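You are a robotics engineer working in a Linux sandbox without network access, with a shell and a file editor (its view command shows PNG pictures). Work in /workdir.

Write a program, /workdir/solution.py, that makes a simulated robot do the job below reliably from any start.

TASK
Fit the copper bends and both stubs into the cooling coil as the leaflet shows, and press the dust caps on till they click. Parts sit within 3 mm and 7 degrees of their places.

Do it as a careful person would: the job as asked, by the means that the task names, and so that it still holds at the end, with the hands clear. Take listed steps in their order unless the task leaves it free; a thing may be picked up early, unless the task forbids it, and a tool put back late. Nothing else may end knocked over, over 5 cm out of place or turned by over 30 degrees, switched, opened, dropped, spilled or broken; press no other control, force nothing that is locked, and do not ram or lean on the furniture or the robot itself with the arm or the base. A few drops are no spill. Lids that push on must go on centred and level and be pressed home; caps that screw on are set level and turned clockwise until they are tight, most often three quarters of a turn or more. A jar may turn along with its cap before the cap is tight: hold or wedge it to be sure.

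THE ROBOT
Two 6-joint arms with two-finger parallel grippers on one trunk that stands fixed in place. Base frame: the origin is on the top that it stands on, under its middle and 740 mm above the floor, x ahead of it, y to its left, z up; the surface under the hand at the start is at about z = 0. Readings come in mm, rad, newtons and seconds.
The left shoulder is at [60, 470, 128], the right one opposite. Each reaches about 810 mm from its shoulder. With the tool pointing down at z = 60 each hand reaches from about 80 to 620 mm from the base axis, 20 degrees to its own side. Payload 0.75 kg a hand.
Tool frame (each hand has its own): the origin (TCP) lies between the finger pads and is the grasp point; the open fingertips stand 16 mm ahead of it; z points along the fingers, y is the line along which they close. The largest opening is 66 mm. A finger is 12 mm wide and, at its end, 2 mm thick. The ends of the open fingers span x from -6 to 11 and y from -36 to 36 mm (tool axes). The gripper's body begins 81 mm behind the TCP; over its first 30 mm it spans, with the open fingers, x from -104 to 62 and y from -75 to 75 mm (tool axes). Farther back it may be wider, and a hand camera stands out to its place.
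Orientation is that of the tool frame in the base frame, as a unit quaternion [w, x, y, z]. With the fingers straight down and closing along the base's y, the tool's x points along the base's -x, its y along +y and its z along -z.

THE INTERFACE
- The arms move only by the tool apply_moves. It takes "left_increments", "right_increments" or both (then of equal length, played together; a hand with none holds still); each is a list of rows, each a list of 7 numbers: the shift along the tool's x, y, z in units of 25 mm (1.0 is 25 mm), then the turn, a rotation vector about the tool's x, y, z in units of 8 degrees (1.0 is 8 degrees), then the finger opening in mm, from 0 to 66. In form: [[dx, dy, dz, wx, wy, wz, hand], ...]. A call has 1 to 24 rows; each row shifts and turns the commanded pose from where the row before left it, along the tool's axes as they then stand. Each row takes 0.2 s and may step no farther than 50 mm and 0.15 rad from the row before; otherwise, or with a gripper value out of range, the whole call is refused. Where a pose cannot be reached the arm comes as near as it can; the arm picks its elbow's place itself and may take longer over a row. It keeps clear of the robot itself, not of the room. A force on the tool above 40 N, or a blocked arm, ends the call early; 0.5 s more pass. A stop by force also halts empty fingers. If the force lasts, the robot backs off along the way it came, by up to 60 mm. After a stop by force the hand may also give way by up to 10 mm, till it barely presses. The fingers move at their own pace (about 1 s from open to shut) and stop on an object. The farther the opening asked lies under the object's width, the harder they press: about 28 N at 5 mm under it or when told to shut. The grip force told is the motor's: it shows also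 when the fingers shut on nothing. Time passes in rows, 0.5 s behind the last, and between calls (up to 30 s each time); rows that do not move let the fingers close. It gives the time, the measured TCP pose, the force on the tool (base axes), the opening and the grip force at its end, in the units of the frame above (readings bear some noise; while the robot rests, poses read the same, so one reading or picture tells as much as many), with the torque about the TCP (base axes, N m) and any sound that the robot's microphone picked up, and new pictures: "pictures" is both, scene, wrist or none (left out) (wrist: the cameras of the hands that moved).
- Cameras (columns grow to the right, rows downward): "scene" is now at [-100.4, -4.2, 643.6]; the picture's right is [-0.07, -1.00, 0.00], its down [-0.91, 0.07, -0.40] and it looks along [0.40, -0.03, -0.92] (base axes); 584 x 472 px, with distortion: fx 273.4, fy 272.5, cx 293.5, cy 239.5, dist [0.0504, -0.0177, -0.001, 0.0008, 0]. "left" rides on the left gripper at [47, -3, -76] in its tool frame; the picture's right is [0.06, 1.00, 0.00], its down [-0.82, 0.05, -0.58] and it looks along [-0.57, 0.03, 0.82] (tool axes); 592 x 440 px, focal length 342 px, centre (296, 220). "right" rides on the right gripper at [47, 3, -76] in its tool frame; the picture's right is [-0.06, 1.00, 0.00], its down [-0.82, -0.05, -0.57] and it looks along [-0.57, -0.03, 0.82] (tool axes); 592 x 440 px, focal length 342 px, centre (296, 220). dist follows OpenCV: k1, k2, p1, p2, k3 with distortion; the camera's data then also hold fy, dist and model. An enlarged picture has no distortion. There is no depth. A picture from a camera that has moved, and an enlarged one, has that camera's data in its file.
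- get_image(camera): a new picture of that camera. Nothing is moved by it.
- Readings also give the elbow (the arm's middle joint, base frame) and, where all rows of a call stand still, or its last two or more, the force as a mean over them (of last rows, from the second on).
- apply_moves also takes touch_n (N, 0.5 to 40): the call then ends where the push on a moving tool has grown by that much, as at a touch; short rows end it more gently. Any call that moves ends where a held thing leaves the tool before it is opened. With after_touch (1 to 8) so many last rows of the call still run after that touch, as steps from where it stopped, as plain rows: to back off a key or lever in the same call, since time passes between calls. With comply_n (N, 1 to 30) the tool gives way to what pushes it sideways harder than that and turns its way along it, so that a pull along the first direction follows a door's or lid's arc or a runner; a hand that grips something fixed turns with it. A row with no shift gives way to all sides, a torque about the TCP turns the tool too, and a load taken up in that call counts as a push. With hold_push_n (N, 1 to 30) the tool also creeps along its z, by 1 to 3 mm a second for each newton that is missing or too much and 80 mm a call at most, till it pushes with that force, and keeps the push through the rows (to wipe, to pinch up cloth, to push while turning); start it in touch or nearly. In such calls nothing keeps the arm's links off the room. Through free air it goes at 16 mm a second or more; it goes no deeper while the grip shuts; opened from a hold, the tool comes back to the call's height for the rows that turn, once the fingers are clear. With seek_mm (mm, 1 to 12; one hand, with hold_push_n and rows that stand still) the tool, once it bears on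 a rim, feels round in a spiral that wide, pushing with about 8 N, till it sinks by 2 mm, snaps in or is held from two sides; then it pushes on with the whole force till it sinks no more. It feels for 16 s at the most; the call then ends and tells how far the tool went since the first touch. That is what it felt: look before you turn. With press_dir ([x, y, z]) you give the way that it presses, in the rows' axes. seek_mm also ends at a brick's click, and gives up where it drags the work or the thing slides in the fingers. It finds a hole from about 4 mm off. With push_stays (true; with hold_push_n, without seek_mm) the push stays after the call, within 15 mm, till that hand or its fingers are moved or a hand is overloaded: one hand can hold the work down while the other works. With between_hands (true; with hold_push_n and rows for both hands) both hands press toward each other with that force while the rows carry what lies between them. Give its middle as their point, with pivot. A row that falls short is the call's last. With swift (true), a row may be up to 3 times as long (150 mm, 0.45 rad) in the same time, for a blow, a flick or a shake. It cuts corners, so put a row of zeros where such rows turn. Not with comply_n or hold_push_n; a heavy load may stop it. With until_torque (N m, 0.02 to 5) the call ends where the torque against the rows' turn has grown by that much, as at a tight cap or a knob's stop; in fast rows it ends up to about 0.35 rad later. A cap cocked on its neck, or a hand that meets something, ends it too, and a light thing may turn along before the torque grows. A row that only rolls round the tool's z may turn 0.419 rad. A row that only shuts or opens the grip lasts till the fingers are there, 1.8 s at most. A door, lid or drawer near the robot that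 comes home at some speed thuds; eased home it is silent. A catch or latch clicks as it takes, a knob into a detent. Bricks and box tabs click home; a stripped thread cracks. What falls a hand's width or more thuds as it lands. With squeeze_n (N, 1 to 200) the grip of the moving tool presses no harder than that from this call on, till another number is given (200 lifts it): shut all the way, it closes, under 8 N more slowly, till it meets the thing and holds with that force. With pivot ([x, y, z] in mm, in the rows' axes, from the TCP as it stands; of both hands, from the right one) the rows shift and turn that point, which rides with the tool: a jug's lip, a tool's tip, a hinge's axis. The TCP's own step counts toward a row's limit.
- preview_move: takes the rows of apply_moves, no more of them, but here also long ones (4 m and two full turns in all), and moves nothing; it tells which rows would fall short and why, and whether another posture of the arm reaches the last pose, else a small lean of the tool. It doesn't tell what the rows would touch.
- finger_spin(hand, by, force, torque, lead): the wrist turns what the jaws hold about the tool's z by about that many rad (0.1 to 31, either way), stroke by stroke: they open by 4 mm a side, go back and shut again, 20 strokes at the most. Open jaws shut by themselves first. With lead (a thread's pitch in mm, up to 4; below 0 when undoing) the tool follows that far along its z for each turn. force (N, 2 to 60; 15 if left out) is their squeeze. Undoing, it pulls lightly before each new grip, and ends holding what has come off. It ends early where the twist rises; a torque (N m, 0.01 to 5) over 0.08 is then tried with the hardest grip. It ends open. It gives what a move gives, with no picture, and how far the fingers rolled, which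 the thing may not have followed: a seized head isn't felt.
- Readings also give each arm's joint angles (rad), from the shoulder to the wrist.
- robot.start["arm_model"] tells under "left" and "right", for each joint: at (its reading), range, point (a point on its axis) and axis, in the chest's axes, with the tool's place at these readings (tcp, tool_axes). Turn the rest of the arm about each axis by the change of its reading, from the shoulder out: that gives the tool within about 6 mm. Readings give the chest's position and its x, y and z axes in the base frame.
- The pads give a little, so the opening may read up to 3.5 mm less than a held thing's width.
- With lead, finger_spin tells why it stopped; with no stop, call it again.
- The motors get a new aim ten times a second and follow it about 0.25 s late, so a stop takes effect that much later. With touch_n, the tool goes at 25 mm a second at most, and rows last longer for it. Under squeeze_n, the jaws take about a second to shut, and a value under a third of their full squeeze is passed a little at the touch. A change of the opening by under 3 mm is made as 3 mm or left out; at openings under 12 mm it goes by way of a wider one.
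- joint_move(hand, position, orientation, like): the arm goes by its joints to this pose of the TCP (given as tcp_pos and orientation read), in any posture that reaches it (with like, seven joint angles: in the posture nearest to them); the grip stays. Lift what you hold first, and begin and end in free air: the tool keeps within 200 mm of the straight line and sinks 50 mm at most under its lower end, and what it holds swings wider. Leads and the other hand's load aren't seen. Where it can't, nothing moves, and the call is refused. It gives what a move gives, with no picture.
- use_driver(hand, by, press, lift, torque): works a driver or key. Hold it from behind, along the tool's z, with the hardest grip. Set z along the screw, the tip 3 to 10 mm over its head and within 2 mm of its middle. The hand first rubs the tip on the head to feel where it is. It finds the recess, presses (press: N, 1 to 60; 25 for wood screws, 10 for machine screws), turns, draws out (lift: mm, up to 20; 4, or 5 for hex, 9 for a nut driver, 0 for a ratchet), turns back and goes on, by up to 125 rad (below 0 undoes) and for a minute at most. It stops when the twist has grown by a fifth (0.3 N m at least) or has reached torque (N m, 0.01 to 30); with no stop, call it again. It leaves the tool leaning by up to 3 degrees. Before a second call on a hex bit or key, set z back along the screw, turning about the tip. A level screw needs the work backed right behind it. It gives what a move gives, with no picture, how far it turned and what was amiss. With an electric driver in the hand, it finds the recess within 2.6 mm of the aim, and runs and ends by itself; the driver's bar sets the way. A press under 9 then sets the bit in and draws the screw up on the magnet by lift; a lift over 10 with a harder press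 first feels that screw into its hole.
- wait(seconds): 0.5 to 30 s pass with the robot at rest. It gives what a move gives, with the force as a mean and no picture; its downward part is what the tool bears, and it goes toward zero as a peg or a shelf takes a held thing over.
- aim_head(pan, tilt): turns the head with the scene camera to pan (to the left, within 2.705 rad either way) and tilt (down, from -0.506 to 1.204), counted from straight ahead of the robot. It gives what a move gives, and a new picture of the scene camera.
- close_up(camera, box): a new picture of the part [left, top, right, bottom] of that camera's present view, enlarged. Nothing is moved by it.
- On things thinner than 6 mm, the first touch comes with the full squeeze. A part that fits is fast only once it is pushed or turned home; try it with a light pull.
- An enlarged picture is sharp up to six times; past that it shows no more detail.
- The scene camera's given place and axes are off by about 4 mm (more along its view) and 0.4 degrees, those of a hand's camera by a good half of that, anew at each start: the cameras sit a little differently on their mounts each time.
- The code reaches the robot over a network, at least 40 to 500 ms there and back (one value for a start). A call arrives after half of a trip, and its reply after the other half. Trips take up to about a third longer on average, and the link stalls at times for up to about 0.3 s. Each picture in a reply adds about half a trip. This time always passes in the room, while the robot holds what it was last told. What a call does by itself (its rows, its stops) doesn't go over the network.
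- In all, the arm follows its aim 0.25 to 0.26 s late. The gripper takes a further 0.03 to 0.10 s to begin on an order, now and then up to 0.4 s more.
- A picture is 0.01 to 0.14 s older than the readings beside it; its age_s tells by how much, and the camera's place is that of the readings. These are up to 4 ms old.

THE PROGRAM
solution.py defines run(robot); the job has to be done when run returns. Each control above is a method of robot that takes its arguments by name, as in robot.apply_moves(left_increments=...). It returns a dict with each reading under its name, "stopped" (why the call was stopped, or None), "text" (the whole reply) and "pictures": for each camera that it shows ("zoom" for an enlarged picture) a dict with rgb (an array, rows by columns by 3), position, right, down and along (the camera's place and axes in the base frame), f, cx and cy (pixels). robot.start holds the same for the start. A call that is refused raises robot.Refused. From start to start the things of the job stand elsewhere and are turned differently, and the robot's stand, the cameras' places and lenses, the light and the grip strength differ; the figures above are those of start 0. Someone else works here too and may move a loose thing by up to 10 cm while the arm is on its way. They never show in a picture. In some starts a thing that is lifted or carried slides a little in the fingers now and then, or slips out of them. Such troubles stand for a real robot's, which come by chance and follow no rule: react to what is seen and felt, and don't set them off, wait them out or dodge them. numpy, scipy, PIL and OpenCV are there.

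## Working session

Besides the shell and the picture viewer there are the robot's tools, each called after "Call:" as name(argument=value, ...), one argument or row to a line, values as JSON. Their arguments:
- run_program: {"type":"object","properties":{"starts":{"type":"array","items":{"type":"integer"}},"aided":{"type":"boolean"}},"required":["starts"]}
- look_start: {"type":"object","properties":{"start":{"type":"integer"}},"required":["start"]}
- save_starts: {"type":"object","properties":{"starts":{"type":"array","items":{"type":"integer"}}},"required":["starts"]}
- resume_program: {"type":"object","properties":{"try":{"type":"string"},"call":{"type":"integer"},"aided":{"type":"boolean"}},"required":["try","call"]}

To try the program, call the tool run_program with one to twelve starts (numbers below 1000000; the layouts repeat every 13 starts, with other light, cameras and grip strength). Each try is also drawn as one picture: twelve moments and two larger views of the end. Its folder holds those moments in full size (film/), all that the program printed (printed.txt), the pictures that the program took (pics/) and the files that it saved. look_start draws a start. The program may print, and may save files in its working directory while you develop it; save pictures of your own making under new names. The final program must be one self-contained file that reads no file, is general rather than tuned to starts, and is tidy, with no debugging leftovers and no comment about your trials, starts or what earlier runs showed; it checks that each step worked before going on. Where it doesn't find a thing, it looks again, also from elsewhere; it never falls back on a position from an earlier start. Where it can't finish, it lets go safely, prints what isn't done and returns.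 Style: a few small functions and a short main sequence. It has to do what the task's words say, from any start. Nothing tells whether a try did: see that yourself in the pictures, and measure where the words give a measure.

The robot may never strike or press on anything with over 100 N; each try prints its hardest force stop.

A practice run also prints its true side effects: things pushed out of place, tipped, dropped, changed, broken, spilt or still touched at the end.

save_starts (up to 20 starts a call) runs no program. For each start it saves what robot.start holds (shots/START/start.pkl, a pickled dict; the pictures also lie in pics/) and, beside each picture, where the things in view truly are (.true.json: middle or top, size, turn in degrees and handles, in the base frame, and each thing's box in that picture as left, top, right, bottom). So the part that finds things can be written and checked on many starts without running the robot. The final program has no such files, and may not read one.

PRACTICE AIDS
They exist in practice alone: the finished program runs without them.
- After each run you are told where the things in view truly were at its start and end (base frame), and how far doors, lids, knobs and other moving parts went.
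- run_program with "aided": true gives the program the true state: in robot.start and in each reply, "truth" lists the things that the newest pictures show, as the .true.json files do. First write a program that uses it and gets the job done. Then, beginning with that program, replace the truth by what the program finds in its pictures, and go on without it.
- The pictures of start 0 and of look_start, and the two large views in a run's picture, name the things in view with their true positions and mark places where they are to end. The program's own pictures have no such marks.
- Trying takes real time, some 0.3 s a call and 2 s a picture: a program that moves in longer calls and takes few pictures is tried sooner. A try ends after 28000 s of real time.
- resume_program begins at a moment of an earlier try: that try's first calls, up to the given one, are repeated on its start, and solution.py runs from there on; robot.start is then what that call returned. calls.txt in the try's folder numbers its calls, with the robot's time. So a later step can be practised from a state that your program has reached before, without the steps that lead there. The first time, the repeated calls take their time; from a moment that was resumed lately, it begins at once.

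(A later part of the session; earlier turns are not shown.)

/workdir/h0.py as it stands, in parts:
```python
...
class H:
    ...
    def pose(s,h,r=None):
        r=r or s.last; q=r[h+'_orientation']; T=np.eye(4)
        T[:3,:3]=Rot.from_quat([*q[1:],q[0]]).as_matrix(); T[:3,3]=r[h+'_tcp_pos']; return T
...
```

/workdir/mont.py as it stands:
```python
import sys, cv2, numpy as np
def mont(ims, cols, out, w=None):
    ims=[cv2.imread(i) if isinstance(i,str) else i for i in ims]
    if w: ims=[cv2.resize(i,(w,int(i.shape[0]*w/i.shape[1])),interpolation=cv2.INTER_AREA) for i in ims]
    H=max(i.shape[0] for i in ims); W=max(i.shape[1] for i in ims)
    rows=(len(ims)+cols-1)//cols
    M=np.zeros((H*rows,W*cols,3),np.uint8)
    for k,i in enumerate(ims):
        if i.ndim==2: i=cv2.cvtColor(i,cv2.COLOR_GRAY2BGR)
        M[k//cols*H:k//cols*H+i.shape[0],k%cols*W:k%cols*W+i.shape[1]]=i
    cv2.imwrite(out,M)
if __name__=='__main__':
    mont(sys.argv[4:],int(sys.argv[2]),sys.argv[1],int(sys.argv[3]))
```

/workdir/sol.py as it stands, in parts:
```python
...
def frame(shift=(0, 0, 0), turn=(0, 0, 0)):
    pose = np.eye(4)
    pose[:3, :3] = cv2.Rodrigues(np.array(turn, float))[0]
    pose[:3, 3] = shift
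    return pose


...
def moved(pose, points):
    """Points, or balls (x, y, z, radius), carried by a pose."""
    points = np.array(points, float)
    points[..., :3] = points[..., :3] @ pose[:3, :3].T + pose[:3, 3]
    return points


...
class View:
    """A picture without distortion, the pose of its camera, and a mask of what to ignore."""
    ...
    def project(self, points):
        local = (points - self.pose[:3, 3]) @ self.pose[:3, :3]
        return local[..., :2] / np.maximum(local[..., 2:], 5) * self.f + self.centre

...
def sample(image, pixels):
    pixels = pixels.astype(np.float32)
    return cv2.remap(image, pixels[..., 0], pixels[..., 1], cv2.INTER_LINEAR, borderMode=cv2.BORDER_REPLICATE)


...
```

Call:
run_program(
  starts=[0,1,2,3,4,5,6,7,8,9,10,11],
)

```text
start 0: the program ran to its end; ended at 46 s after 21 calls; force stops 0; side effects: none; picture: runs/008_start0/film.png
truly, at the start (base frame, mm): narrow coil bend middle [80.0, 271.0, 35.0], turned -97.0 degrees; narrow coil bend middle [126.0, 265.0, 35.0], turned -97.0 degrees; narrow coil bend middle [172.0, 259.0, 35.0], turned -97.0 degrees; narrow coil bend middle [217.0, 253.0, 35.0], turned -97.0 degrees; narrow coil bend middle [54.0, -310.0, 35.0], turned -84.0 degrees; narrow coil bend middle [99.0, -305.0, 35.0], turned -84.0 degrees; wide coil bend middle [145.0, -301.0, 37.0], turned -84.0 degrees; inlet stub middle [252.0, -256.0, 36.0], turned 29.0 degrees; wide outlet stub middle [219.0, 56.0, 31.0], turned -86.0 degrees; red dust cap middle [211.0, -410.0, 9.0], turned 40.0 degrees; blue dust cap middle [240.0, -138.0, 9.0], turned 88.0 degrees; leaflet middle [440.0, -1.0, 133.0], turned -98.0 degrees; finned cooling coil middle [123.0, -26.0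, 62.0], turned -90.0 degrees; drilled kitting block middle [122.0, -303.0, 10.0], turned 6.0 degrees; drilled kitting block middle [149.0, 262.0, 10.0], turned -7.0 degrees
truly, at the end (base frame, mm): narrow coil bend middle [80.0, 271.0, 35.0], turned -97.0 degrees; narrow coil bend middle [126.0, 265.0, 35.0], turned -97.0 degrees; narrow coil bend middle [172.0, 259.0, 35.0], turned -97.0 degrees; narrow coil bend middle [217.0, 253.0, 35.0], turned -97.0 degrees; narrow coil bend middle [54.0, -310.0, 35.0], turned -84.0 degrees; narrow coil bend middle [99.0, -305.0, 35.0], turned -84.0 degrees; wide coil bend middle [145.0, -301.0, 37.0], turned -84.0 degrees; inlet stub middle [252.0, -256.0, 36.0], turned 29.0 degrees; wide outlet stub middle [219.0, 56.0, 31.0], turned -86.0 degrees; red dust cap middle [211.0, -410.0, 9.0], turned 40.0 degrees; blue dust cap middle [240.0, -138.0, 9.0], turned 88.0 degrees; drilled kitting block middle [122.0, -303.0, 10.0], turned 6.0 degrees; drilled kitting block middle [149.0, 262.0, 10.0], turned -7.0 degrees
True [ 50.4  -4.1 -78.7] True [ 44.8   2.5 -71.5]

start 1: the program ran to its end; ended at 21 s after 15 calls; force stops 0; side effects: none; picture: runs/008_start1/film.png
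truly, at the start (base frame, mm): narrow coil bend middle [118.0, -246.0, 35.0], turned 114.0 degrees; narrow coil bend middle [76.0, -265.0, 35.0], turned 114.0 degrees; narrow coil bend middle [34.0, -284.0, 35.0], turned 114.0 degrees; narrow coil bend middle [-8.0, -302.0, 35.0], turned 114.0 degrees; narrow coil bend middle [175.0, 257.0, 35.0], turned 86.0 degrees; narrow coil bend middle [129.0, 260.0, 35.0], turned 86.0 degrees; wide coil bend middle [83.0, 264.0, 37.0], turned 86.0 degrees; inlet stub middle [304.0, 310.0, 36.0], turned -166.0 degrees; wide outlet stub middle [110.0, 158.0, 31.0], turned 101.0 degrees; blue dust cap middle [220.0, 396.0, 9.0], turned -59.0 degrees; drilled kitting block middle [106.0, 262.0, 10.0], turned 176.0 degrees; drilled kitting block middle [55.0, -274.0, 10.0], turned -156.0 degrees
truly, at the end (base frame, mm): narrow coil bend middle [118.0, -246.0, 35.0], turned 114.0 degrees; narrow coil bend middle [76.0, -265.0, 35.0], turned 114.0 degrees; narrow coil bend middle [34.0, -284.0, 35.0], turned 114.0 degrees; narrow coil bend middle [-8.0, -302.0, 35.0], turned 114.0 degrees; narrow coil bend middle [175.0, 257.0, 35.0], turned 86.0 degrees; narrow coil bend middle [129.0, 260.0, 35.0], turned 86.0 degrees; wide coil bend middle [83.0, 264.0, 37.0], turned 86.0 degrees; inlet stub middle [304.0, 310.0, 36.0], turned -166.0 degrees; wide outlet stub middle [110.0, 158.0, 31.0], turned 101.0 degrees; red dust cap middle [337.0, -4.0, 9.0], turned 114.0 degrees; blue dust cap middle [220.0, 396.0, 9.0], turned -59.0 degrees; drilled kitting block middle [106.0, 262.0, 10.0], turned 176.0 degrees; drilled kitting block middle [55.0, -274.0, 10.0], turned -156.0 degrees
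True [ 49.8  -2.5 -77.9] True [ 46.9   5.8 -74.6]

start 2: the program ran to its end; ended at 43 s after 20 calls; force stops 0; side effects: none; picture: runs/008_start2/film.png
truly, at the start (base frame, mm): narrow coil bend middle [226.0, 371.0, 35.0], turned -92.0 degrees; narrow coil bend middle [272.0, 369.0, 35.0], turned -92.0 degrees; narrow coil bend middle [318.0, 367.0, 35.0], turned -92.0 degrees; narrow coil bend middle [363.0, 365.0, 35.0], turned -92.0 degrees; narrow coil bend middle [104.0, -197.0, 35.0], turned -98.0 degrees; narrow coil bend middle [149.0, -203.0, 35.0], turned -98.0 degrees; wide coil bend middle [195.0, -209.0, 37.0], turned -98.0 degrees; inlet stub middle [337.0, 85.0, 36.0], turned 13.0 degrees; wide outlet stub middle [354.0, -124.0, 31.0], turned -25.0 degrees; red dust cap middle [389.0, -74.0, 9.0], turned 125.0 degrees; blue dust cap middle [157.0, -321.0, 9.0], turned 35.0 degrees; finned cooling coil middle [223.0, 74.0, 62.0], turned -90.0 degrees; leaflet middle [550.0, 201.0, 133.0], turned -91.0 degrees; drilled kitting block middle [172.0, -206.0, 10.0], turned -8.0 degrees; drilled kitting block middle [295.0, 368.0, 10.0], turned -2.0 degrees
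truly, at the end (base frame, mm): narrow coil bend middle [226.0, 371.0, 35.0], turned -92.0 degrees; narrow coil bend middle [272.0, 369.0, 35.0], turned -92.0 degrees; narrow coil bend middle [318.0, 367.0, 35.0], turned -92.0 degrees; narrow coil bend middle [363.0, 365.0, 35.0], turned -92.0 degrees; narrow coil bend middle [104.0, -197.0, 35.0], turned -98.0 degrees; narrow coil bend middle [149.0, -203.0, 35.0], turned -98.0 degrees; wide coil bend middle [195.0, -209.0, 37.0], turned -98.0 degrees; inlet stub middle [337.0, 85.0, 36.0], turned 13.0 degrees; wide outlet stub middle [354.0, -124.0, 31.0], turned -25.0 degrees; red dust cap middle [389.0, -74.0, 9.0], turned 125.0 degrees; blue dust cap middle [157.0, -321.0, 9.0], turned 35.0 degrees; drilled kitting block middle [295.0, 368.0, 10.0], turned -2.0 degrees; drilled kitting block middle [172.0, -206.0, 10.0], turned -8.0 degrees
True [ 46.5  -2.1 -74.8] True [ 46.    3.6 -74.4]

start 3: the program ran to its end; ended at 48 s after 21 calls; force stops 0; side effects: none; picture: runs/008_start3/film.png
truly, at the start (base frame, mm): narrow coil bend middle [264.0, 353.0, 35.0], turned -79.0 degrees; narrow coil bend middle [309.0, 362.0, 35.0], turned -79.0 degrees; narrow coil bend middle [354.0, 371.0, 35.0], turned -79.0 degrees; narrow coil bend middle [399.0, 380.0, 35.0], turned -79.0 degrees; narrow coil bend middle [244.0, -199.0, 35.0], turned -99.0 degrees; narrow coil bend middle [290.0, -206.0, 35.0], turned -99.0 degrees; wide coil bend middle [335.0, -213.0, 37.0], turned -99.0 degrees; inlet stub middle [331.0, -90.0, 36.0], turned -4.0 degrees; wide outlet stub middle [390.0, 68.0, 31.0], turned -51.0 degrees; red dust cap middle [118.0, -207.0, 9.0], turned -42.0 degrees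; blue dust cap middle [402.0, -120.0, 9.0], turned -145.0 degrees; finned cooling coil middle [223.0, 74.0, 62.0], turned -90.0 degrees; drilled kitting block middle [312.0, -210.0, 10.0], turned -9.0 degrees; leaflet middle [567.0, 26.0, 133.0], turned -89.0 degrees; drilled kitting block middle [331.0, 366.0, 10.0], turned 11.0 degrees
truly, at the end (base frame, mm): narrow coil bend middle [264.0, 353.0, 35.0], turned -79.0 degrees; narrow coil bend middle [309.0, 362.0, 35.0], turned -79.0 degrees; narrow coil bend middle [354.0, 371.0, 35.0], turned -79.0 degrees; narrow coil bend middle [399.0, 380.0, 35.0], turned -79.0 degrees; narrow coil bend middle [244.0, -199.0, 35.0], turned -99.0 degrees; narrow coil bend middle [290.0, -206.0, 35.0], turned -99.0 degrees; wide coil bend middle [335.0, -213.0, 37.0], turned -99.0 degrees; inlet stub middle [331.0, -90.0, 36.0], turned -4.0 degrees; wide outlet stub middle [390.0, 68.0, 31.0], turned -51.0 degrees; red dust cap middle [118.0, -207.0, 9.0], turned -42.0 degrees; blue dust cap middle [402.0, -120.0, 9.0], turned -145.0 degrees; drilled kitting block middle [331.0, 366.0, 10.0], turned 11.0 degrees; drilled kitting block middle [312.0, -210.0, 10.0], turned -9.0 degrees
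True [ 46.4  -2.4 -75.7] True [ 48.    1.  -77.7]

start 4: the program ran to its end; ended at 45 s after 21 calls; force stops 0; side effects: none; picture: runs/008_start4/film.png
truly, at the start (base frame, mm): narrow coil bend middle [224.0, 385.0, 35.0], turned -110.0 degrees; narrow coil bend middle [267.0, 370.0, 35.0], turned -110.0 degrees; narrow coil bend middle [310.0, 354.0, 35.0], turned -110.0 degrees; narrow coil bend middle [354.0, 339.0, 35.0], turned -110.0 degrees; narrow coil bend middle [192.0, -246.0, 35.0], turned -74.0 degrees; narrow coil bend middle [236.0, -234.0, 35.0], turned -74.0 degrees; wide coil bend middle [280.0, -221.0, 37.0], turned -74.0 degrees; inlet stub middle [366.0, -236.0, 36.0], turned -20.0 degrees; wide outlet stub middle [386.0, -57.0, 31.0], turned 71.0 degrees; red dust cap middle [488.0, -190.0, 9.0], turned 129.0 degrees; blue dust cap middle [322.0, -42.0, 9.0], turned 168.0 degrees; finned cooling coil middle [223.0, 74.0, 62.0], turned -90.0 degrees; leaflet middle [537.0, 101.0, 133.0], turned -97.0 degrees; drilled kitting block middle [258.0, -228.0, 10.0], turned 16.0 degrees; drilled kitting block middle [289.0, 362.0, 10.0], turned -20.0 degrees
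truly, at the end (base frame, mm): narrow coil bend middle [224.0, 385.0, 35.0], turned -110.0 degrees; narrow coil bend middle [267.0, 370.0, 35.0], turned -110.0 degrees; narrow coil bend middle [310.0, 354.0, 35.0], turned -110.0 degrees; narrow coil bend middle [354.0, 339.0, 35.0], turned -110.0 degrees; narrow coil bend middle [192.0, -246.0, 35.0], turned -74.0 degrees; narrow coil bend middle [236.0, -234.0, 35.0], turned -74.0 degrees; wide coil bend middle [280.0, -221.0, 37.0], turned -74.0 degrees; inlet stub middle [366.0, -236.0, 36.0], turned -20.0 degrees; wide outlet stub middle [386.0, -57.0, 31.0], turned 71.0 degrees; red dust cap middle [488.0, -190.0, 9.0], turned 129.0 degrees; drilled kitting block middle [289.0, 362.0, 10.0], turned -20.0 degrees; drilled kitting block middle [258.0, -228.0, 10.0], turned 16.0 degrees; seal carton middle [148.0, -820.0, 9.0], turned -98.0 degrees
True [ 45.6  -1.1 -72.1] True [ 48.5   3.7 -78.3]

start 5: the program ran to its end; ended at 48 s after 21 calls; force stops 0; side effects: none; picture: runs/008_start5/film.png
truly, at the start (base frame, mm): narrow coil bend middle [233.0, 368.0, 35.0], turned -72.0 degrees; narrow coil bend middle [277.0, 382.0, 35.0], turned -72.0 degrees; narrow coil bend middle [321.0, 396.0, 35.0], turned -72.0 degrees; narrow coil bend middle [365.0, 410.0, 35.0], turned -72.0 degrees; narrow coil bend middle [329.0, -179.0, 35.0], turned -91.0 degrees; narrow coil bend middle [375.0, -180.0, 35.0], turned -91.0 degrees; wide coil bend middle [420.0, -181.0, 37.0], turned -91.0 degrees; inlet stub middle [183.0, -173.0, 36.0], turned 140.0 degrees; wide outlet stub middle [396.0, 121.0, 31.0], turned 173.0 degrees; red dust cap middle [157.0, -4.0, 9.0], turned -173.0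 degrees; blue dust cap middle [272.0, -219.0, 9.0], turned 119.0 degrees; finned cooling coil middle [273.0, 74.0, 62.0], turned -90.0 degrees; drilled kitting block middle [398.0, -181.0, 10.0], turned -1.0 degrees; drilled kitting block middle [299.0, 389.0, 10.0], turned 18.0 degrees; leaflet middle [641.0, 156.0, 133.0], turned -91.0 degrees
truly, at the end (base frame, mm): narrow coil bend middle [233.0, 368.0, 35.0], turned -72.0 degrees; narrow coil bend middle [277.0, 382.0, 35.0], turned -72.0 degrees; narrow coil bend middle [321.0, 396.0, 35.0], turned -72.0 degrees; narrow coil bend middle [365.0, 410.0, 35.0], turned -72.0 degrees; narrow coil bend middle [329.0, -179.0, 35.0], turned -91.0 degrees; narrow coil bend middle [375.0, -180.0, 35.0], turned -91.0 degrees; wide coil bend middle [420.0, -181.0, 37.0], turned -91.0 degrees; inlet stub middle [183.0, -173.0, 36.0], turned 140.0 degrees; wide outlet stub middle [396.0, 121.0, 31.0], turned 173.0 degrees; red dust cap middle [157.0, -4.0, 9.0], turned -173.0 degrees; blue dust cap middle [272.0, -219.0, 9.0], turned 119.0 degrees; drilled kitting block middle [299.0, 389.0, 10.0], turned 18.0 degrees
True [ 47.   -2.3 -74.4] True [ 47.6   4.  -73.4]

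start 6: the program ran to its end; ended at 43 s after 20 calls; force stops 0; side effects: none; picture: runs/008_start6/film.png
truly, at the start (base frame, mm): narrow coil bend middle [192.0, 291.0, 35.0], turned -52.0 degrees; narrow coil bend middle [229.0, 319.0, 35.0], turned -52.0 degrees; narrow coil bend middle [265.0, 348.0, 35.0], turned -52.0 degrees; narrow coil bend middle [301.0, 376.0, 35.0], turned -52.0 degrees; narrow coil bend middle [129.0, -247.0, 35.0], turned -85.0 degrees; narrow coil bend middle [174.0, -243.0, 35.0], turned -85.0 degrees; wide coil bend middle [220.0, -239.0, 37.0], turned -85.0 degrees; inlet stub middle [370.0, -236.0, 36.0], turned 95.0 degrees; wide outlet stub middle [427.0, -43.0, 31.0], turned 93.0 degrees; red dust cap middle [512.0, -133.0, 9.0], turned 9.0 degrees; blue dust cap middle [548.0, -224.0, 9.0], turned -9.0 degrees; finned cooling coil middle [273.0, 24.0, 62.0], turned -90.0 degrees; drilled kitting block middle [197.0, -241.0, 10.0], turned 5.0 degrees; drilled kitting block middle [247.0, 334.0, 10.0], turned 38.0 degrees; leaflet middle [657.0, 135.0, 133.0], turned -88.0 degrees
truly, at the end (base frame, mm): narrow coil bend middle [192.0, 291.0, 35.0], turned -52.0 degrees; narrow coil bend middle [229.0, 319.0, 35.0], turned -52.0 degrees; narrow coil bend middle [265.0, 348.0, 35.0], turned -52.0 degrees; narrow coil bend middle [301.0, 376.0, 35.0], turned -52.0 degrees; narrow coil bend middle [129.0, -247.0, 35.0], turned -85.0 degrees; narrow coil bend middle [174.0, -243.0, 35.0], turned -85.0 degrees; wide coil bend middle [220.0, -239.0, 37.0], turned -85.0 degrees; inlet stub middle [370.0, -236.0, 36.0], turned 95.0 degrees; wide outlet stub middle [427.0, -43.0, 31.0], turned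 93.0 degrees; red dust cap middle [512.0, -133.0, 9.0], turned 9.0 degrees; blue dust cap middle [548.0, -224.0, 9.0], turned -9.0 degrees; drilled kitting block middle [247.0, 334.0, 10.0], turned 38.0 degrees; drilled kitting block middle [197.0, -241.0, 10.0], turned 5.0 degrees
True [ 46.6  -0.4 -77.7] True [ 47.4   1.8 -76.8]

start 7: the program ran to its end; ended at 40 s after 20 calls; force stops 0; side effects: none; picture: runs/008_start7/film.png
truly, at the start (base frame, mm): narrow coil bend middle [153.0, 348.0, 35.0], turned -91.0 degrees; narrow coil bend middle [199.0, 346.0, 35.0], turned -91.0 degrees; narrow coil bend middle [245.0, 345.0, 35.0], turned -91.0 degrees; narrow coil bend middle [291.0, 344.0, 35.0], turned -91.0 degrees; narrow coil bend middle [194.0, -191.0, 35.0], turned -90.0 degrees; narrow coil bend middle [240.0, -191.0, 35.0], turned -90.0 degrees; wide coil bend middle [286.0, -191.0, 37.0], turned -90.0 degrees; inlet stub middle [400.0, 127.0, 36.0], turned -66.0 degrees; wide outlet stub middle [346.0, -106.0, 31.0], turned 98.0 degrees; red dust cap middle [70.0, -286.0, 9.0], turned -69.0 degrees; blue dust cap middle [144.0, -229.0, 9.0], turned 167.0 degrees; finned cooling coil middle [223.0, 74.0, 62.0], turned -90.0 degrees; drilled kitting block middle [263.0, -191.0, 10.0], turned 0.0 degrees; leaflet middle [559.0, 30.0, 133.0], turned -81.0 degrees; drilled kitting block middle [222.0, 346.0, 10.0], turned -1.0 degrees
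truly, at the end (base frame, mm): narrow coil bend middle [153.0, 348.0, 35.0], turned -91.0 degrees; narrow coil bend middle [199.0, 346.0, 35.0], turned -91.0 degrees; narrow coil bend middle [245.0, 345.0, 35.0], turned -91.0 degrees; narrow coil bend middle [291.0, 344.0, 35.0], turned -91.0 degrees; narrow coil bend middle [194.0, -191.0, 35.0], turned -90.0 degrees; narrow coil bend middle [240.0, -191.0, 35.0], turned -90.0 degrees; wide coil bend middle [286.0, -191.0, 37.0], turned -90.0 degrees; inlet stub middle [400.0, 127.0, 36.0], turned -66.0 degrees; wide outlet stub middle [346.0, -106.0, 31.0], turned 98.0 degrees; red dust cap middle [70.0, -286.0, 9.0], turned -69.0 degrees; blue dust cap middle [144.0, -229.0, 9.0], turned 167.0 degrees; drilled kitting block middle [222.0, 346.0, 10.0], turned -1.0 degrees
True [ 45.   -3.1 -74.9] True [ 45.7   0.4 -72.6]

start 8: the program ran to its end; ended at 42 s after 20 calls; force stops 0; side effects: none; picture: runs/008_start8/film.png
truly, at the start (base frame, mm): narrow coil bend middle [271.0, 360.0, 35.0], turned -85.0 degrees; narrow coil bend middle [317.0, 364.0, 35.0], turned -85.0 degrees; narrow coil bend middle [363.0, 368.0, 35.0], turned -85.0 degrees; narrow coil bend middle [408.0, 373.0, 35.0], turned -85.0 degrees; narrow coil bend middle [165.0, -216.0, 35.0], turned -85.0 degrees; narrow coil bend middle [211.0, -212.0, 35.0], turned -85.0 degrees; wide coil bend middle [257.0, -208.0, 37.0], turned -85.0 degrees; inlet stub middle [322.0, -109.0, 36.0], turned -92.0 degrees; wide outlet stub middle [74.0, -72.0, 31.0], turned 37.0 degrees; red dust cap middle [359.0, -41.0, 9.0], turned 109.0 degrees; blue dust cap middle [228.0, -301.0, 9.0], turned 13.0 degrees; finned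 cooling coil middle [223.0, 74.0, 62.0], turned -90.0 degrees; drilled kitting block middle [234.0, -210.0, 10.0], turned 5.0 degrees; drilled kitting block middle [340.0, 366.0, 10.0], turned 5.0 degrees; leaflet middle [563.0, 14.0, 133.0], turned -102.0 degrees
truly, at the end (base frame, mm): narrow coil bend middle [271.0, 360.0, 35.0], turned -85.0 degrees; narrow coil bend middle [317.0, 364.0, 35.0], turned -85.0 degrees; narrow coil bend middle [363.0, 368.0, 35.0], turned -85.0 degrees; narrow coil bend middle [408.0, 373.0, 35.0], turned -85.0 degrees; narrow coil bend middle [165.0, -216.0, 35.0], turned -85.0 degrees; narrow coil bend middle [211.0, -212.0, 35.0], turned -85.0 degrees; wide coil bend middle [257.0, -208.0, 37.0], turned -85.0 degrees; inlet stub middle [322.0, -109.0, 36.0], turned -92.0 degrees; wide outlet stub middle [74.0, -72.0, 31.0], turned 37.0 degrees; red dust cap middle [359.0, -41.0, 9.0], turned 109.0 degrees; blue dust cap middle [228.0, -301.0, 9.0], turned 13.0 degrees; drilled kitting block middle [340.0, 366.0, 10.0], turned 5.0 degrees; drilled kitting block middle [234.0, -210.0, 10.0], turned 5.0 degrees
True [ 46.2  -3.5 -76.9] True [ 46.9   2.9 -76. ]

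start 9: the program ran to its end; ended at 43 s after 20 calls; force stops 0; side effects: none; picture: runs/008_start9/film.png
truly, at the start (base frame, mm): narrow coil bend middle [251.0, 346.0, 35.0], turned -63.0 degrees; narrow coil bend middle [293.0, 366.0, 35.0], turned -63.0 degrees; narrow coil bend middle [334.0, 387.0, 35.0], turned -63.0 degrees; narrow coil bend middle [375.0, 408.0, 35.0], turned -63.0 degrees; narrow coil bend middle [280.0, -180.0, 35.0], turned -88.0 degrees; narrow coil bend middle [326.0, -178.0, 35.0], turned -88.0 degrees; wide coil bend middle [372.0, -177.0, 37.0], turned -88.0 degrees; inlet stub middle [100.0, -147.0, 36.0], turned 137.0 degrees; wide outlet stub middle [174.0, -216.0, 31.0], turned 62.0 degrees; red dust cap middle [556.0, -116.0, 9.0], turned 68.0 degrees; blue dust cap middle [235.0, -294.0, 9.0], turned -17.0 degrees; finned cooling coil middle [273.0, 74.0, 62.0], turned -90.0 degrees; drilled kitting block middle [349.0, -178.0, 10.0], turned 2.0 degrees; drilled kitting block middle [313.0, 377.0, 10.0], turned 27.0 degrees; leaflet middle [599.0, 153.0, 133.0], turned -94.0 degrees
truly, at the end (base frame, mm): narrow coil bend middle [251.0, 346.0, 35.0], turned -63.0 degrees; narrow coil bend middle [293.0, 366.0, 35.0], turned -63.0 degrees; narrow coil bend middle [334.0, 387.0, 35.0], turned -63.0 degrees; narrow coil bend middle [375.0, 408.0, 35.0], turned -63.0 degrees; narrow coil bend middle [280.0, -180.0, 35.0], turned -88.0 degrees; narrow coil bend middle [326.0, -178.0, 35.0], turned -88.0 degrees; wide coil bend middle [372.0, -177.0, 37.0], turned -88.0 degrees; inlet stub middle [100.0, -147.0, 36.0], turned 137.0 degrees; wide outlet stub middle [174.0, -216.0, 31.0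], turned 62.0 degrees; red dust cap middle [556.0, -116.0, 9.0], turned 68.0 degrees; blue dust cap middle [235.0, -294.0, 9.0], turned -17.0 degrees; drilled kitting block middle [313.0, 377.0, 10.0], turned 27.0 degrees; seal carton middle [198.0, -820.0, 9.0], turned -98.0 degrees
True [ 49.4  -1.5 -78.7] True [ 48.5   3.3 -79.7]

start 10: the program ran to its end; ended at 45 s after 20 calls; force stops 0; side effects: none; picture: runs/008_start10/film.png
truly, at the start (base frame, mm): narrow coil bend middle [207.0, 412.0, 35.0], turned -115.0 degrees; narrow coil bend middle [249.0, 393.0, 35.0], turned -115.0 degrees; narrow coil bend middle [291.0, 374.0, 35.0], turned -115.0 degrees; narrow coil bend middle [333.0, 354.0, 35.0], turned -115.0 degrees; narrow coil bend middle [186.0, -185.0, 35.0], turned -111.0 degrees; narrow coil bend middle [229.0, -201.0, 35.0], turned -111.0 degrees; wide coil bend middle [272.0, -217.0, 37.0], turned -111.0 degrees; inlet stub middle [-5.0, -129.0, 36.0], turned -158.0 degrees; wide outlet stub middle [386.0, -134.0, 31.0], turned 100.0 degrees; red dust cap middle [512.0, -135.0, 9.0], turned 143.0 degrees; blue dust cap middle [441.0, -278.0, 9.0], turned 109.0 degrees; finned cooling coil middle [223.0, 74.0, 62.0], turned -90.0 degrees; drilled kitting block middle [250.0, -209.0, 10.0], turned -21.0 degrees; leaflet middle [576.0, 137.0, 133.0], turned -97.0 degrees; drilled kitting block middle [270.0, 383.0, 10.0], turned -25.0 degrees
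truly, at the end (base frame, mm): narrow coil bend middle [207.0, 412.0, 35.0], turned -115.0 degrees; narrow coil bend middle [249.0, 393.0, 35.0], turned -115.0 degrees; narrow coil bend middle [291.0, 374.0, 35.0], turned -115.0 degrees; narrow coil bend middle [333.0, 354.0, 35.0], turned -115.0 degrees; narrow coil bend middle [186.0, -185.0, 35.0], turned -111.0 degrees; narrow coil bend middle [229.0, -201.0, 35.0], turned -111.0 degrees; wide coil bend middle [272.0, -217.0, 37.0], turned -111.0 degrees; inlet stub middle [-5.0, -129.0, 36.0], turned -158.0 degrees; wide outlet stub middle [386.0, -134.0, 31.0], turned 100.0 degrees; red dust cap middle [512.0, -135.0, 9.0], turned 143.0 degrees; blue dust cap middle [441.0, -278.0, 9.0], turned 109.0 degrees; drilled kitting block middle [270.0, 383.0, 10.0], turned -25.0 degrees; drilled kitting block middle [250.0, -209.0, 10.0], turned -21.0 degrees
True [ 45.9  -1.5 -74.8] True [ 44.7   3.5 -74.1]

start 11: the program ran to its end; ended at 48 s after 21 calls; force stops 0; side effects: none; picture: runs/008_start11/film.png
truly, at the start (base frame, mm): narrow coil bend middle [340.0, 371.0, 35.0], turned -129.0 degrees; narrow coil bend middle [376.0, 342.0, 35.0], turned -129.0 degrees; narrow coil bend middle [412.0, 314.0, 35.0], turned -129.0 degrees; narrow coil bend middle [448.0, 285.0, 35.0], turned -129.0 degrees; narrow coil bend middle [207.0, -246.0, 35.0], turned -76.0 degrees; narrow coil bend middle [251.0, -234.0, 35.0], turned -76.0 degrees; wide coil bend middle [296.0, -223.0, 37.0], turned -76.0 degrees; inlet stub middle [328.0, 13.0, 36.0], turned -176.0 degrees; wide outlet stub middle [391.0, -10.0, 31.0], turned 104.0 degrees; red dust cap middle [331.0, -111.0,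 9.0], turned 48.0 degrees; blue dust cap middle [407.0, -85.0, 9.0], turned -3.0 degrees; finned cooling coil middle [223.0, 74.0, 62.0], turned -90.0 degrees; drilled kitting block middle [274.0, -229.0, 10.0], turned 14.0 degrees; drilled kitting block middle [394.0, 328.0, 10.0], turned -39.0 degrees; leaflet middle [610.0, 54.0, 133.0], turned -91.0 degrees
truly, at the end (base frame, mm): narrow coil bend middle [340.0, 371.0, 35.0], turned -129.0 degrees; narrow coil bend middle [376.0, 342.0, 35.0], turned -129.0 degrees; narrow coil bend middle [412.0, 314.0, 35.0], turned -129.0 degrees; narrow coil bend middle [448.0, 285.0, 35.0], turned -129.0 degrees; narrow coil bend middle [207.0, -246.0, 35.0], turned -76.0 degrees; narrow coil bend middle [251.0, -234.0, 35.0], turned -76.0 degrees; wide coil bend middle [296.0, -223.0, 37.0], turned -76.0 degrees; inlet stub middle [328.0, 13.0, 36.0], turned -176.0 degrees; wide outlet stub middle [391.0, -10.0, 31.0], turned 104.0 degrees; red dust cap middle [331.0, -111.0, 9.0], turned 48.0 degrees; blue dust cap middle [407.0, -85.0, 9.0], turned -3.0 degrees; drilled kitting block middle [394.0, 328.0, 10.0], turned -39.0 degrees; drilled kitting block middle [274.0, -229.0, 10.0], turned 14.0 degrees; seal carton middle [148.0, -820.0, 9.0], turned -98.0 degrees
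True [ 47.1  -4.6 -79.3] True [ 46.1   2.4 -76.4]
```

View /workdir/start0/pics/000_scene.png

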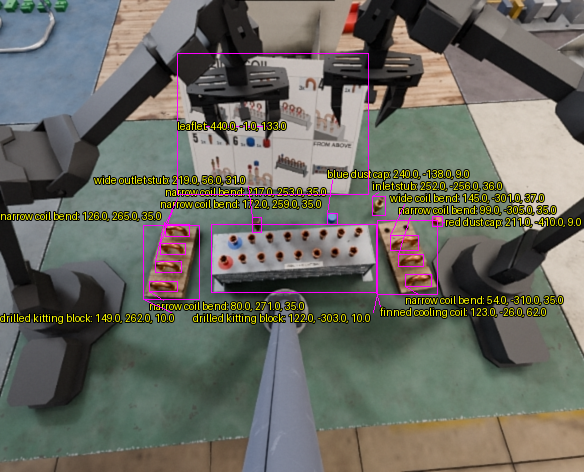

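```bash
cd /workdir && cat runs/008_start0/calls.txt | cut -c1-200 && ls runs/008_start0/pics runs/008_start0
python3 mont.py tmp/m.png 4 480 $(for i in 0 1 2 3 4 5 6 7 8 9 10 11; do ls runs/008_start$i/pics/*scene.png | tail -1; done)
```

```text
1 5.4 s apply_moves
2 10.9 s apply_moves
3 16.4 s apply_moves
4 21.9 s apply_moves
5 22.7 s apply_moves
6 22.9 s get_image
7 28.5 s apply_moves
8 34.0 s apply_moves
9 39.4 s apply_moves
10 41.7 s apply_moves
11 41.9 s get_image
12 43.2 s aim_head
13 43.4 s close_up
14 43.7 s close_up
15 43.9 s close_up
16 44.2 s close_up
17 44.5 s close_up
18 44.7 s close_up
19 44.9 s close_up
20 45.2 s close_up
21 45.5 s close_up
runs/008_start0:
calls.txt
film
film.png
pics
printed.txt
solution.py
tiles.pkl

runs/008_start0/pics:
000_left.json
000_left.png
000_right.json
000_right.png
000_scene.json
000_scene.png
010_left.json
010_left.png
018_right.json
018_right.png
019_scene.json
019_scene.png
020_zoom.json
020_zoom.png
021_zoom.json
021_zoom.png
022_zoom.json
022_zoom.png
023_zoom.json
023_zoom.png
024_zoom.json
024_zoom.png
025_zoom.json
025_zoom.png
026_zoom.json
026_zoom.png
027_zoom.json
027_zoom.png
028_zoom.json
028_zoom.png
```

View /workdir/tmp/m.png

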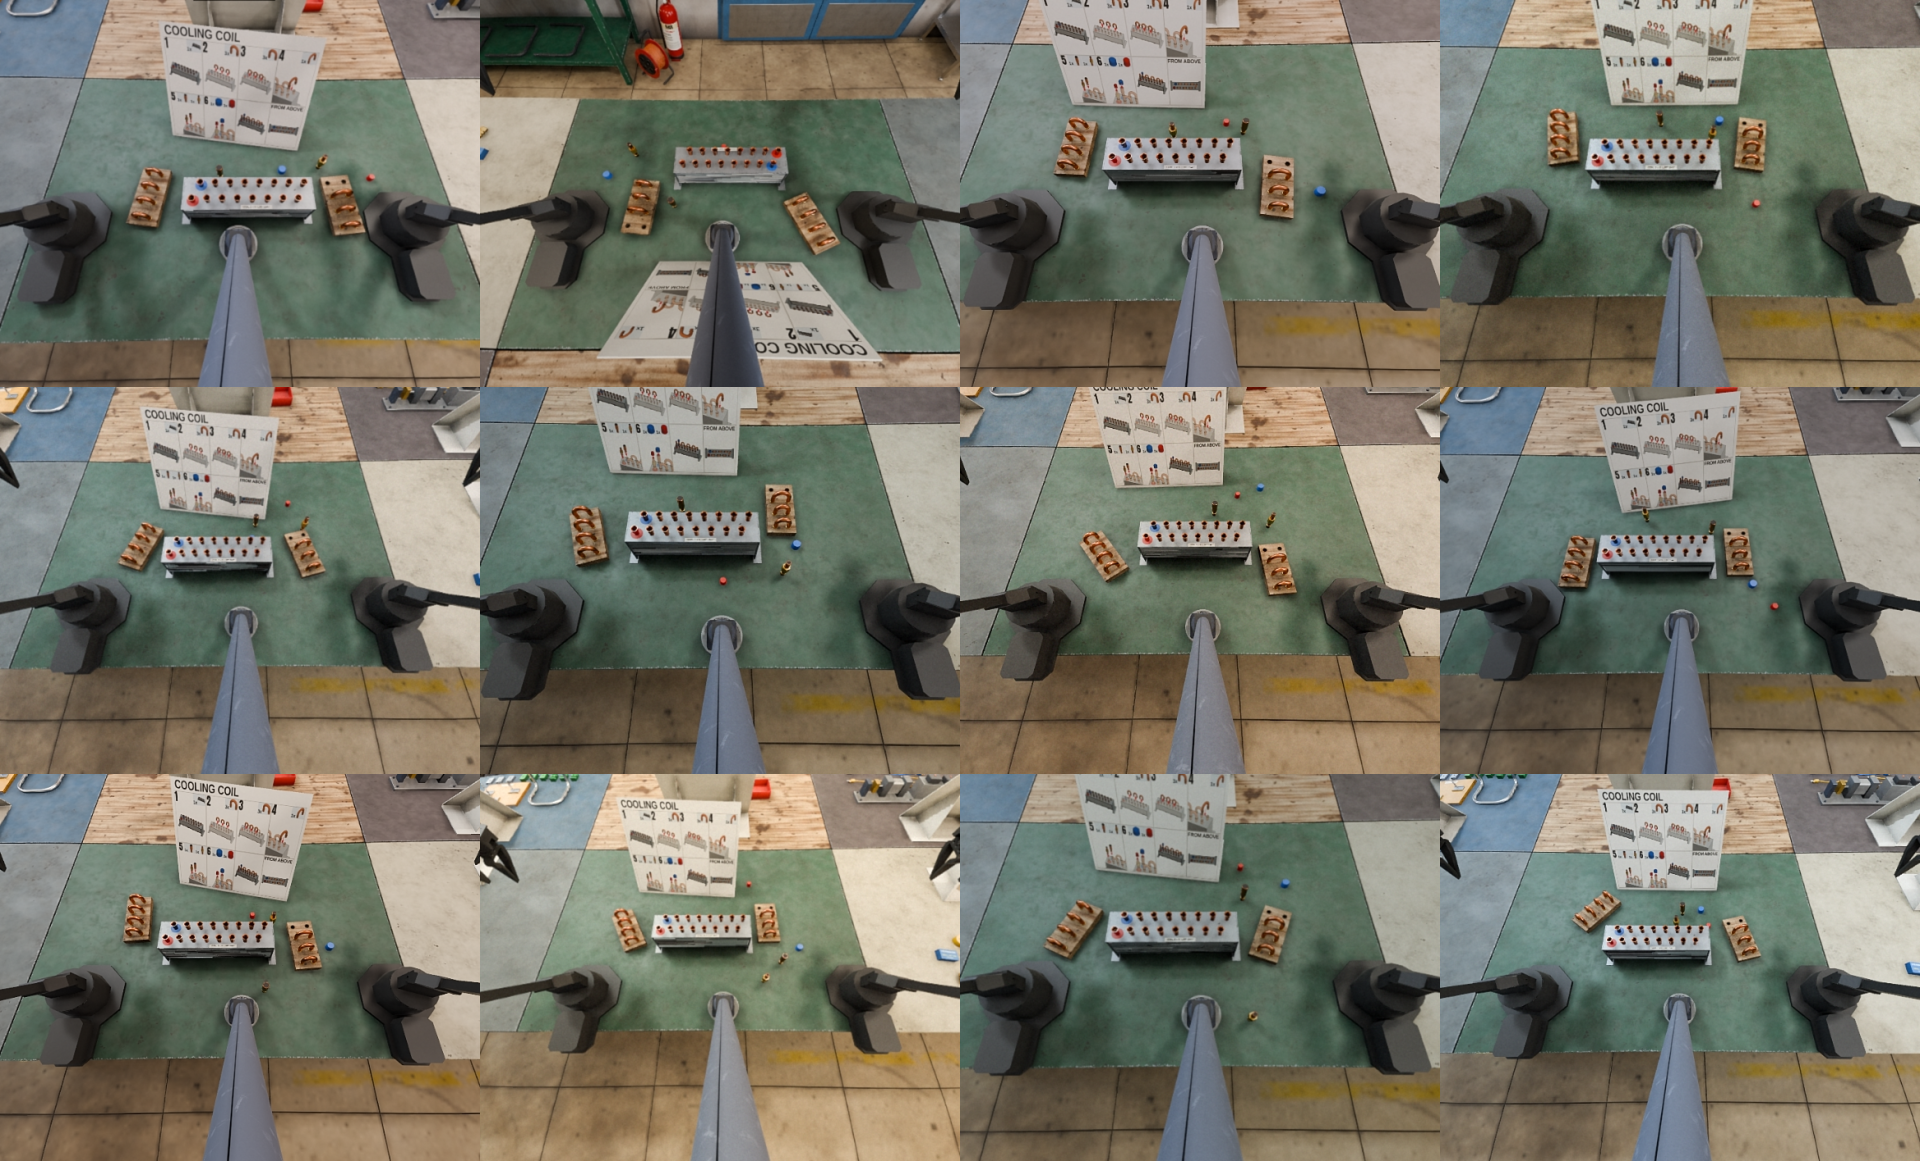

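```bash
cd /workdir && cat > s1.py <<'E'
from sol import *
import pickle,sys
from mont import mont
def mosaic(tiles):
    tiles=[View(t) for t in tiles]
    eye=tiles[0].pose[:3,3]
    plan=View({'rgb':np.zeros((1100,1460,3)),'f':1.25*eye[2],'cx':730-1.25*eye[1],'cy':1.25*(700-eye[0])},frame(eye,(0,0,-np.pi/2))@frame(turn=(np.pi,0,0)))
    pix=np.indices(plan.size).T
    pts=moved(plan.pose,np.dstack([pix-plan.centre,np.full(pix.shape[:2],plan.f)]))
    for t in tiles:
        p=t.project(pts); ok=((p>2)&(p<t.size-3)).all(2)
        plan.rgb[ok]=sample(t.rgb,p)[ok]
    return plan
if __name__=='__main__':
    for i in (1,7,10,11):
        T=pickle.load(open(f'runs/008_start{i}/tiles.pkl','rb'))
        print([round(t['f']) for t in T], T[1]['rgb'].shape)
        m=mosaic(T[1:]); cv2.imwrite(f'tmp/mos{i}.png',m.rgb[...,::-1])
    mont([f'tmp/mos{i}.png' for i in (1,7,10,11)],2,'tmp/m.png',1000)
E
python3 s1.py
```

```text
[247, 776, 824, 775, 908, 964, 907, 1064, 1099, 1062] (475, 584, 3)
[255, 776, 823, 775, 908, 964, 908, 1060, 1110, 1060] (475, 584, 3)
[285, 777, 828, 781, 919, 971, 918, 1073, 1115, 1073] (475, 584, 3)
[231, 771, 817, 775, 904, 961, 910, 1060, 1103, 1061] (475, 584, 3)[ WARN:0@1.011] global loadsave.cpp:1063 imwrite_ Unsupported depth image for selected encoder is fallbacked to CV_8U.
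```

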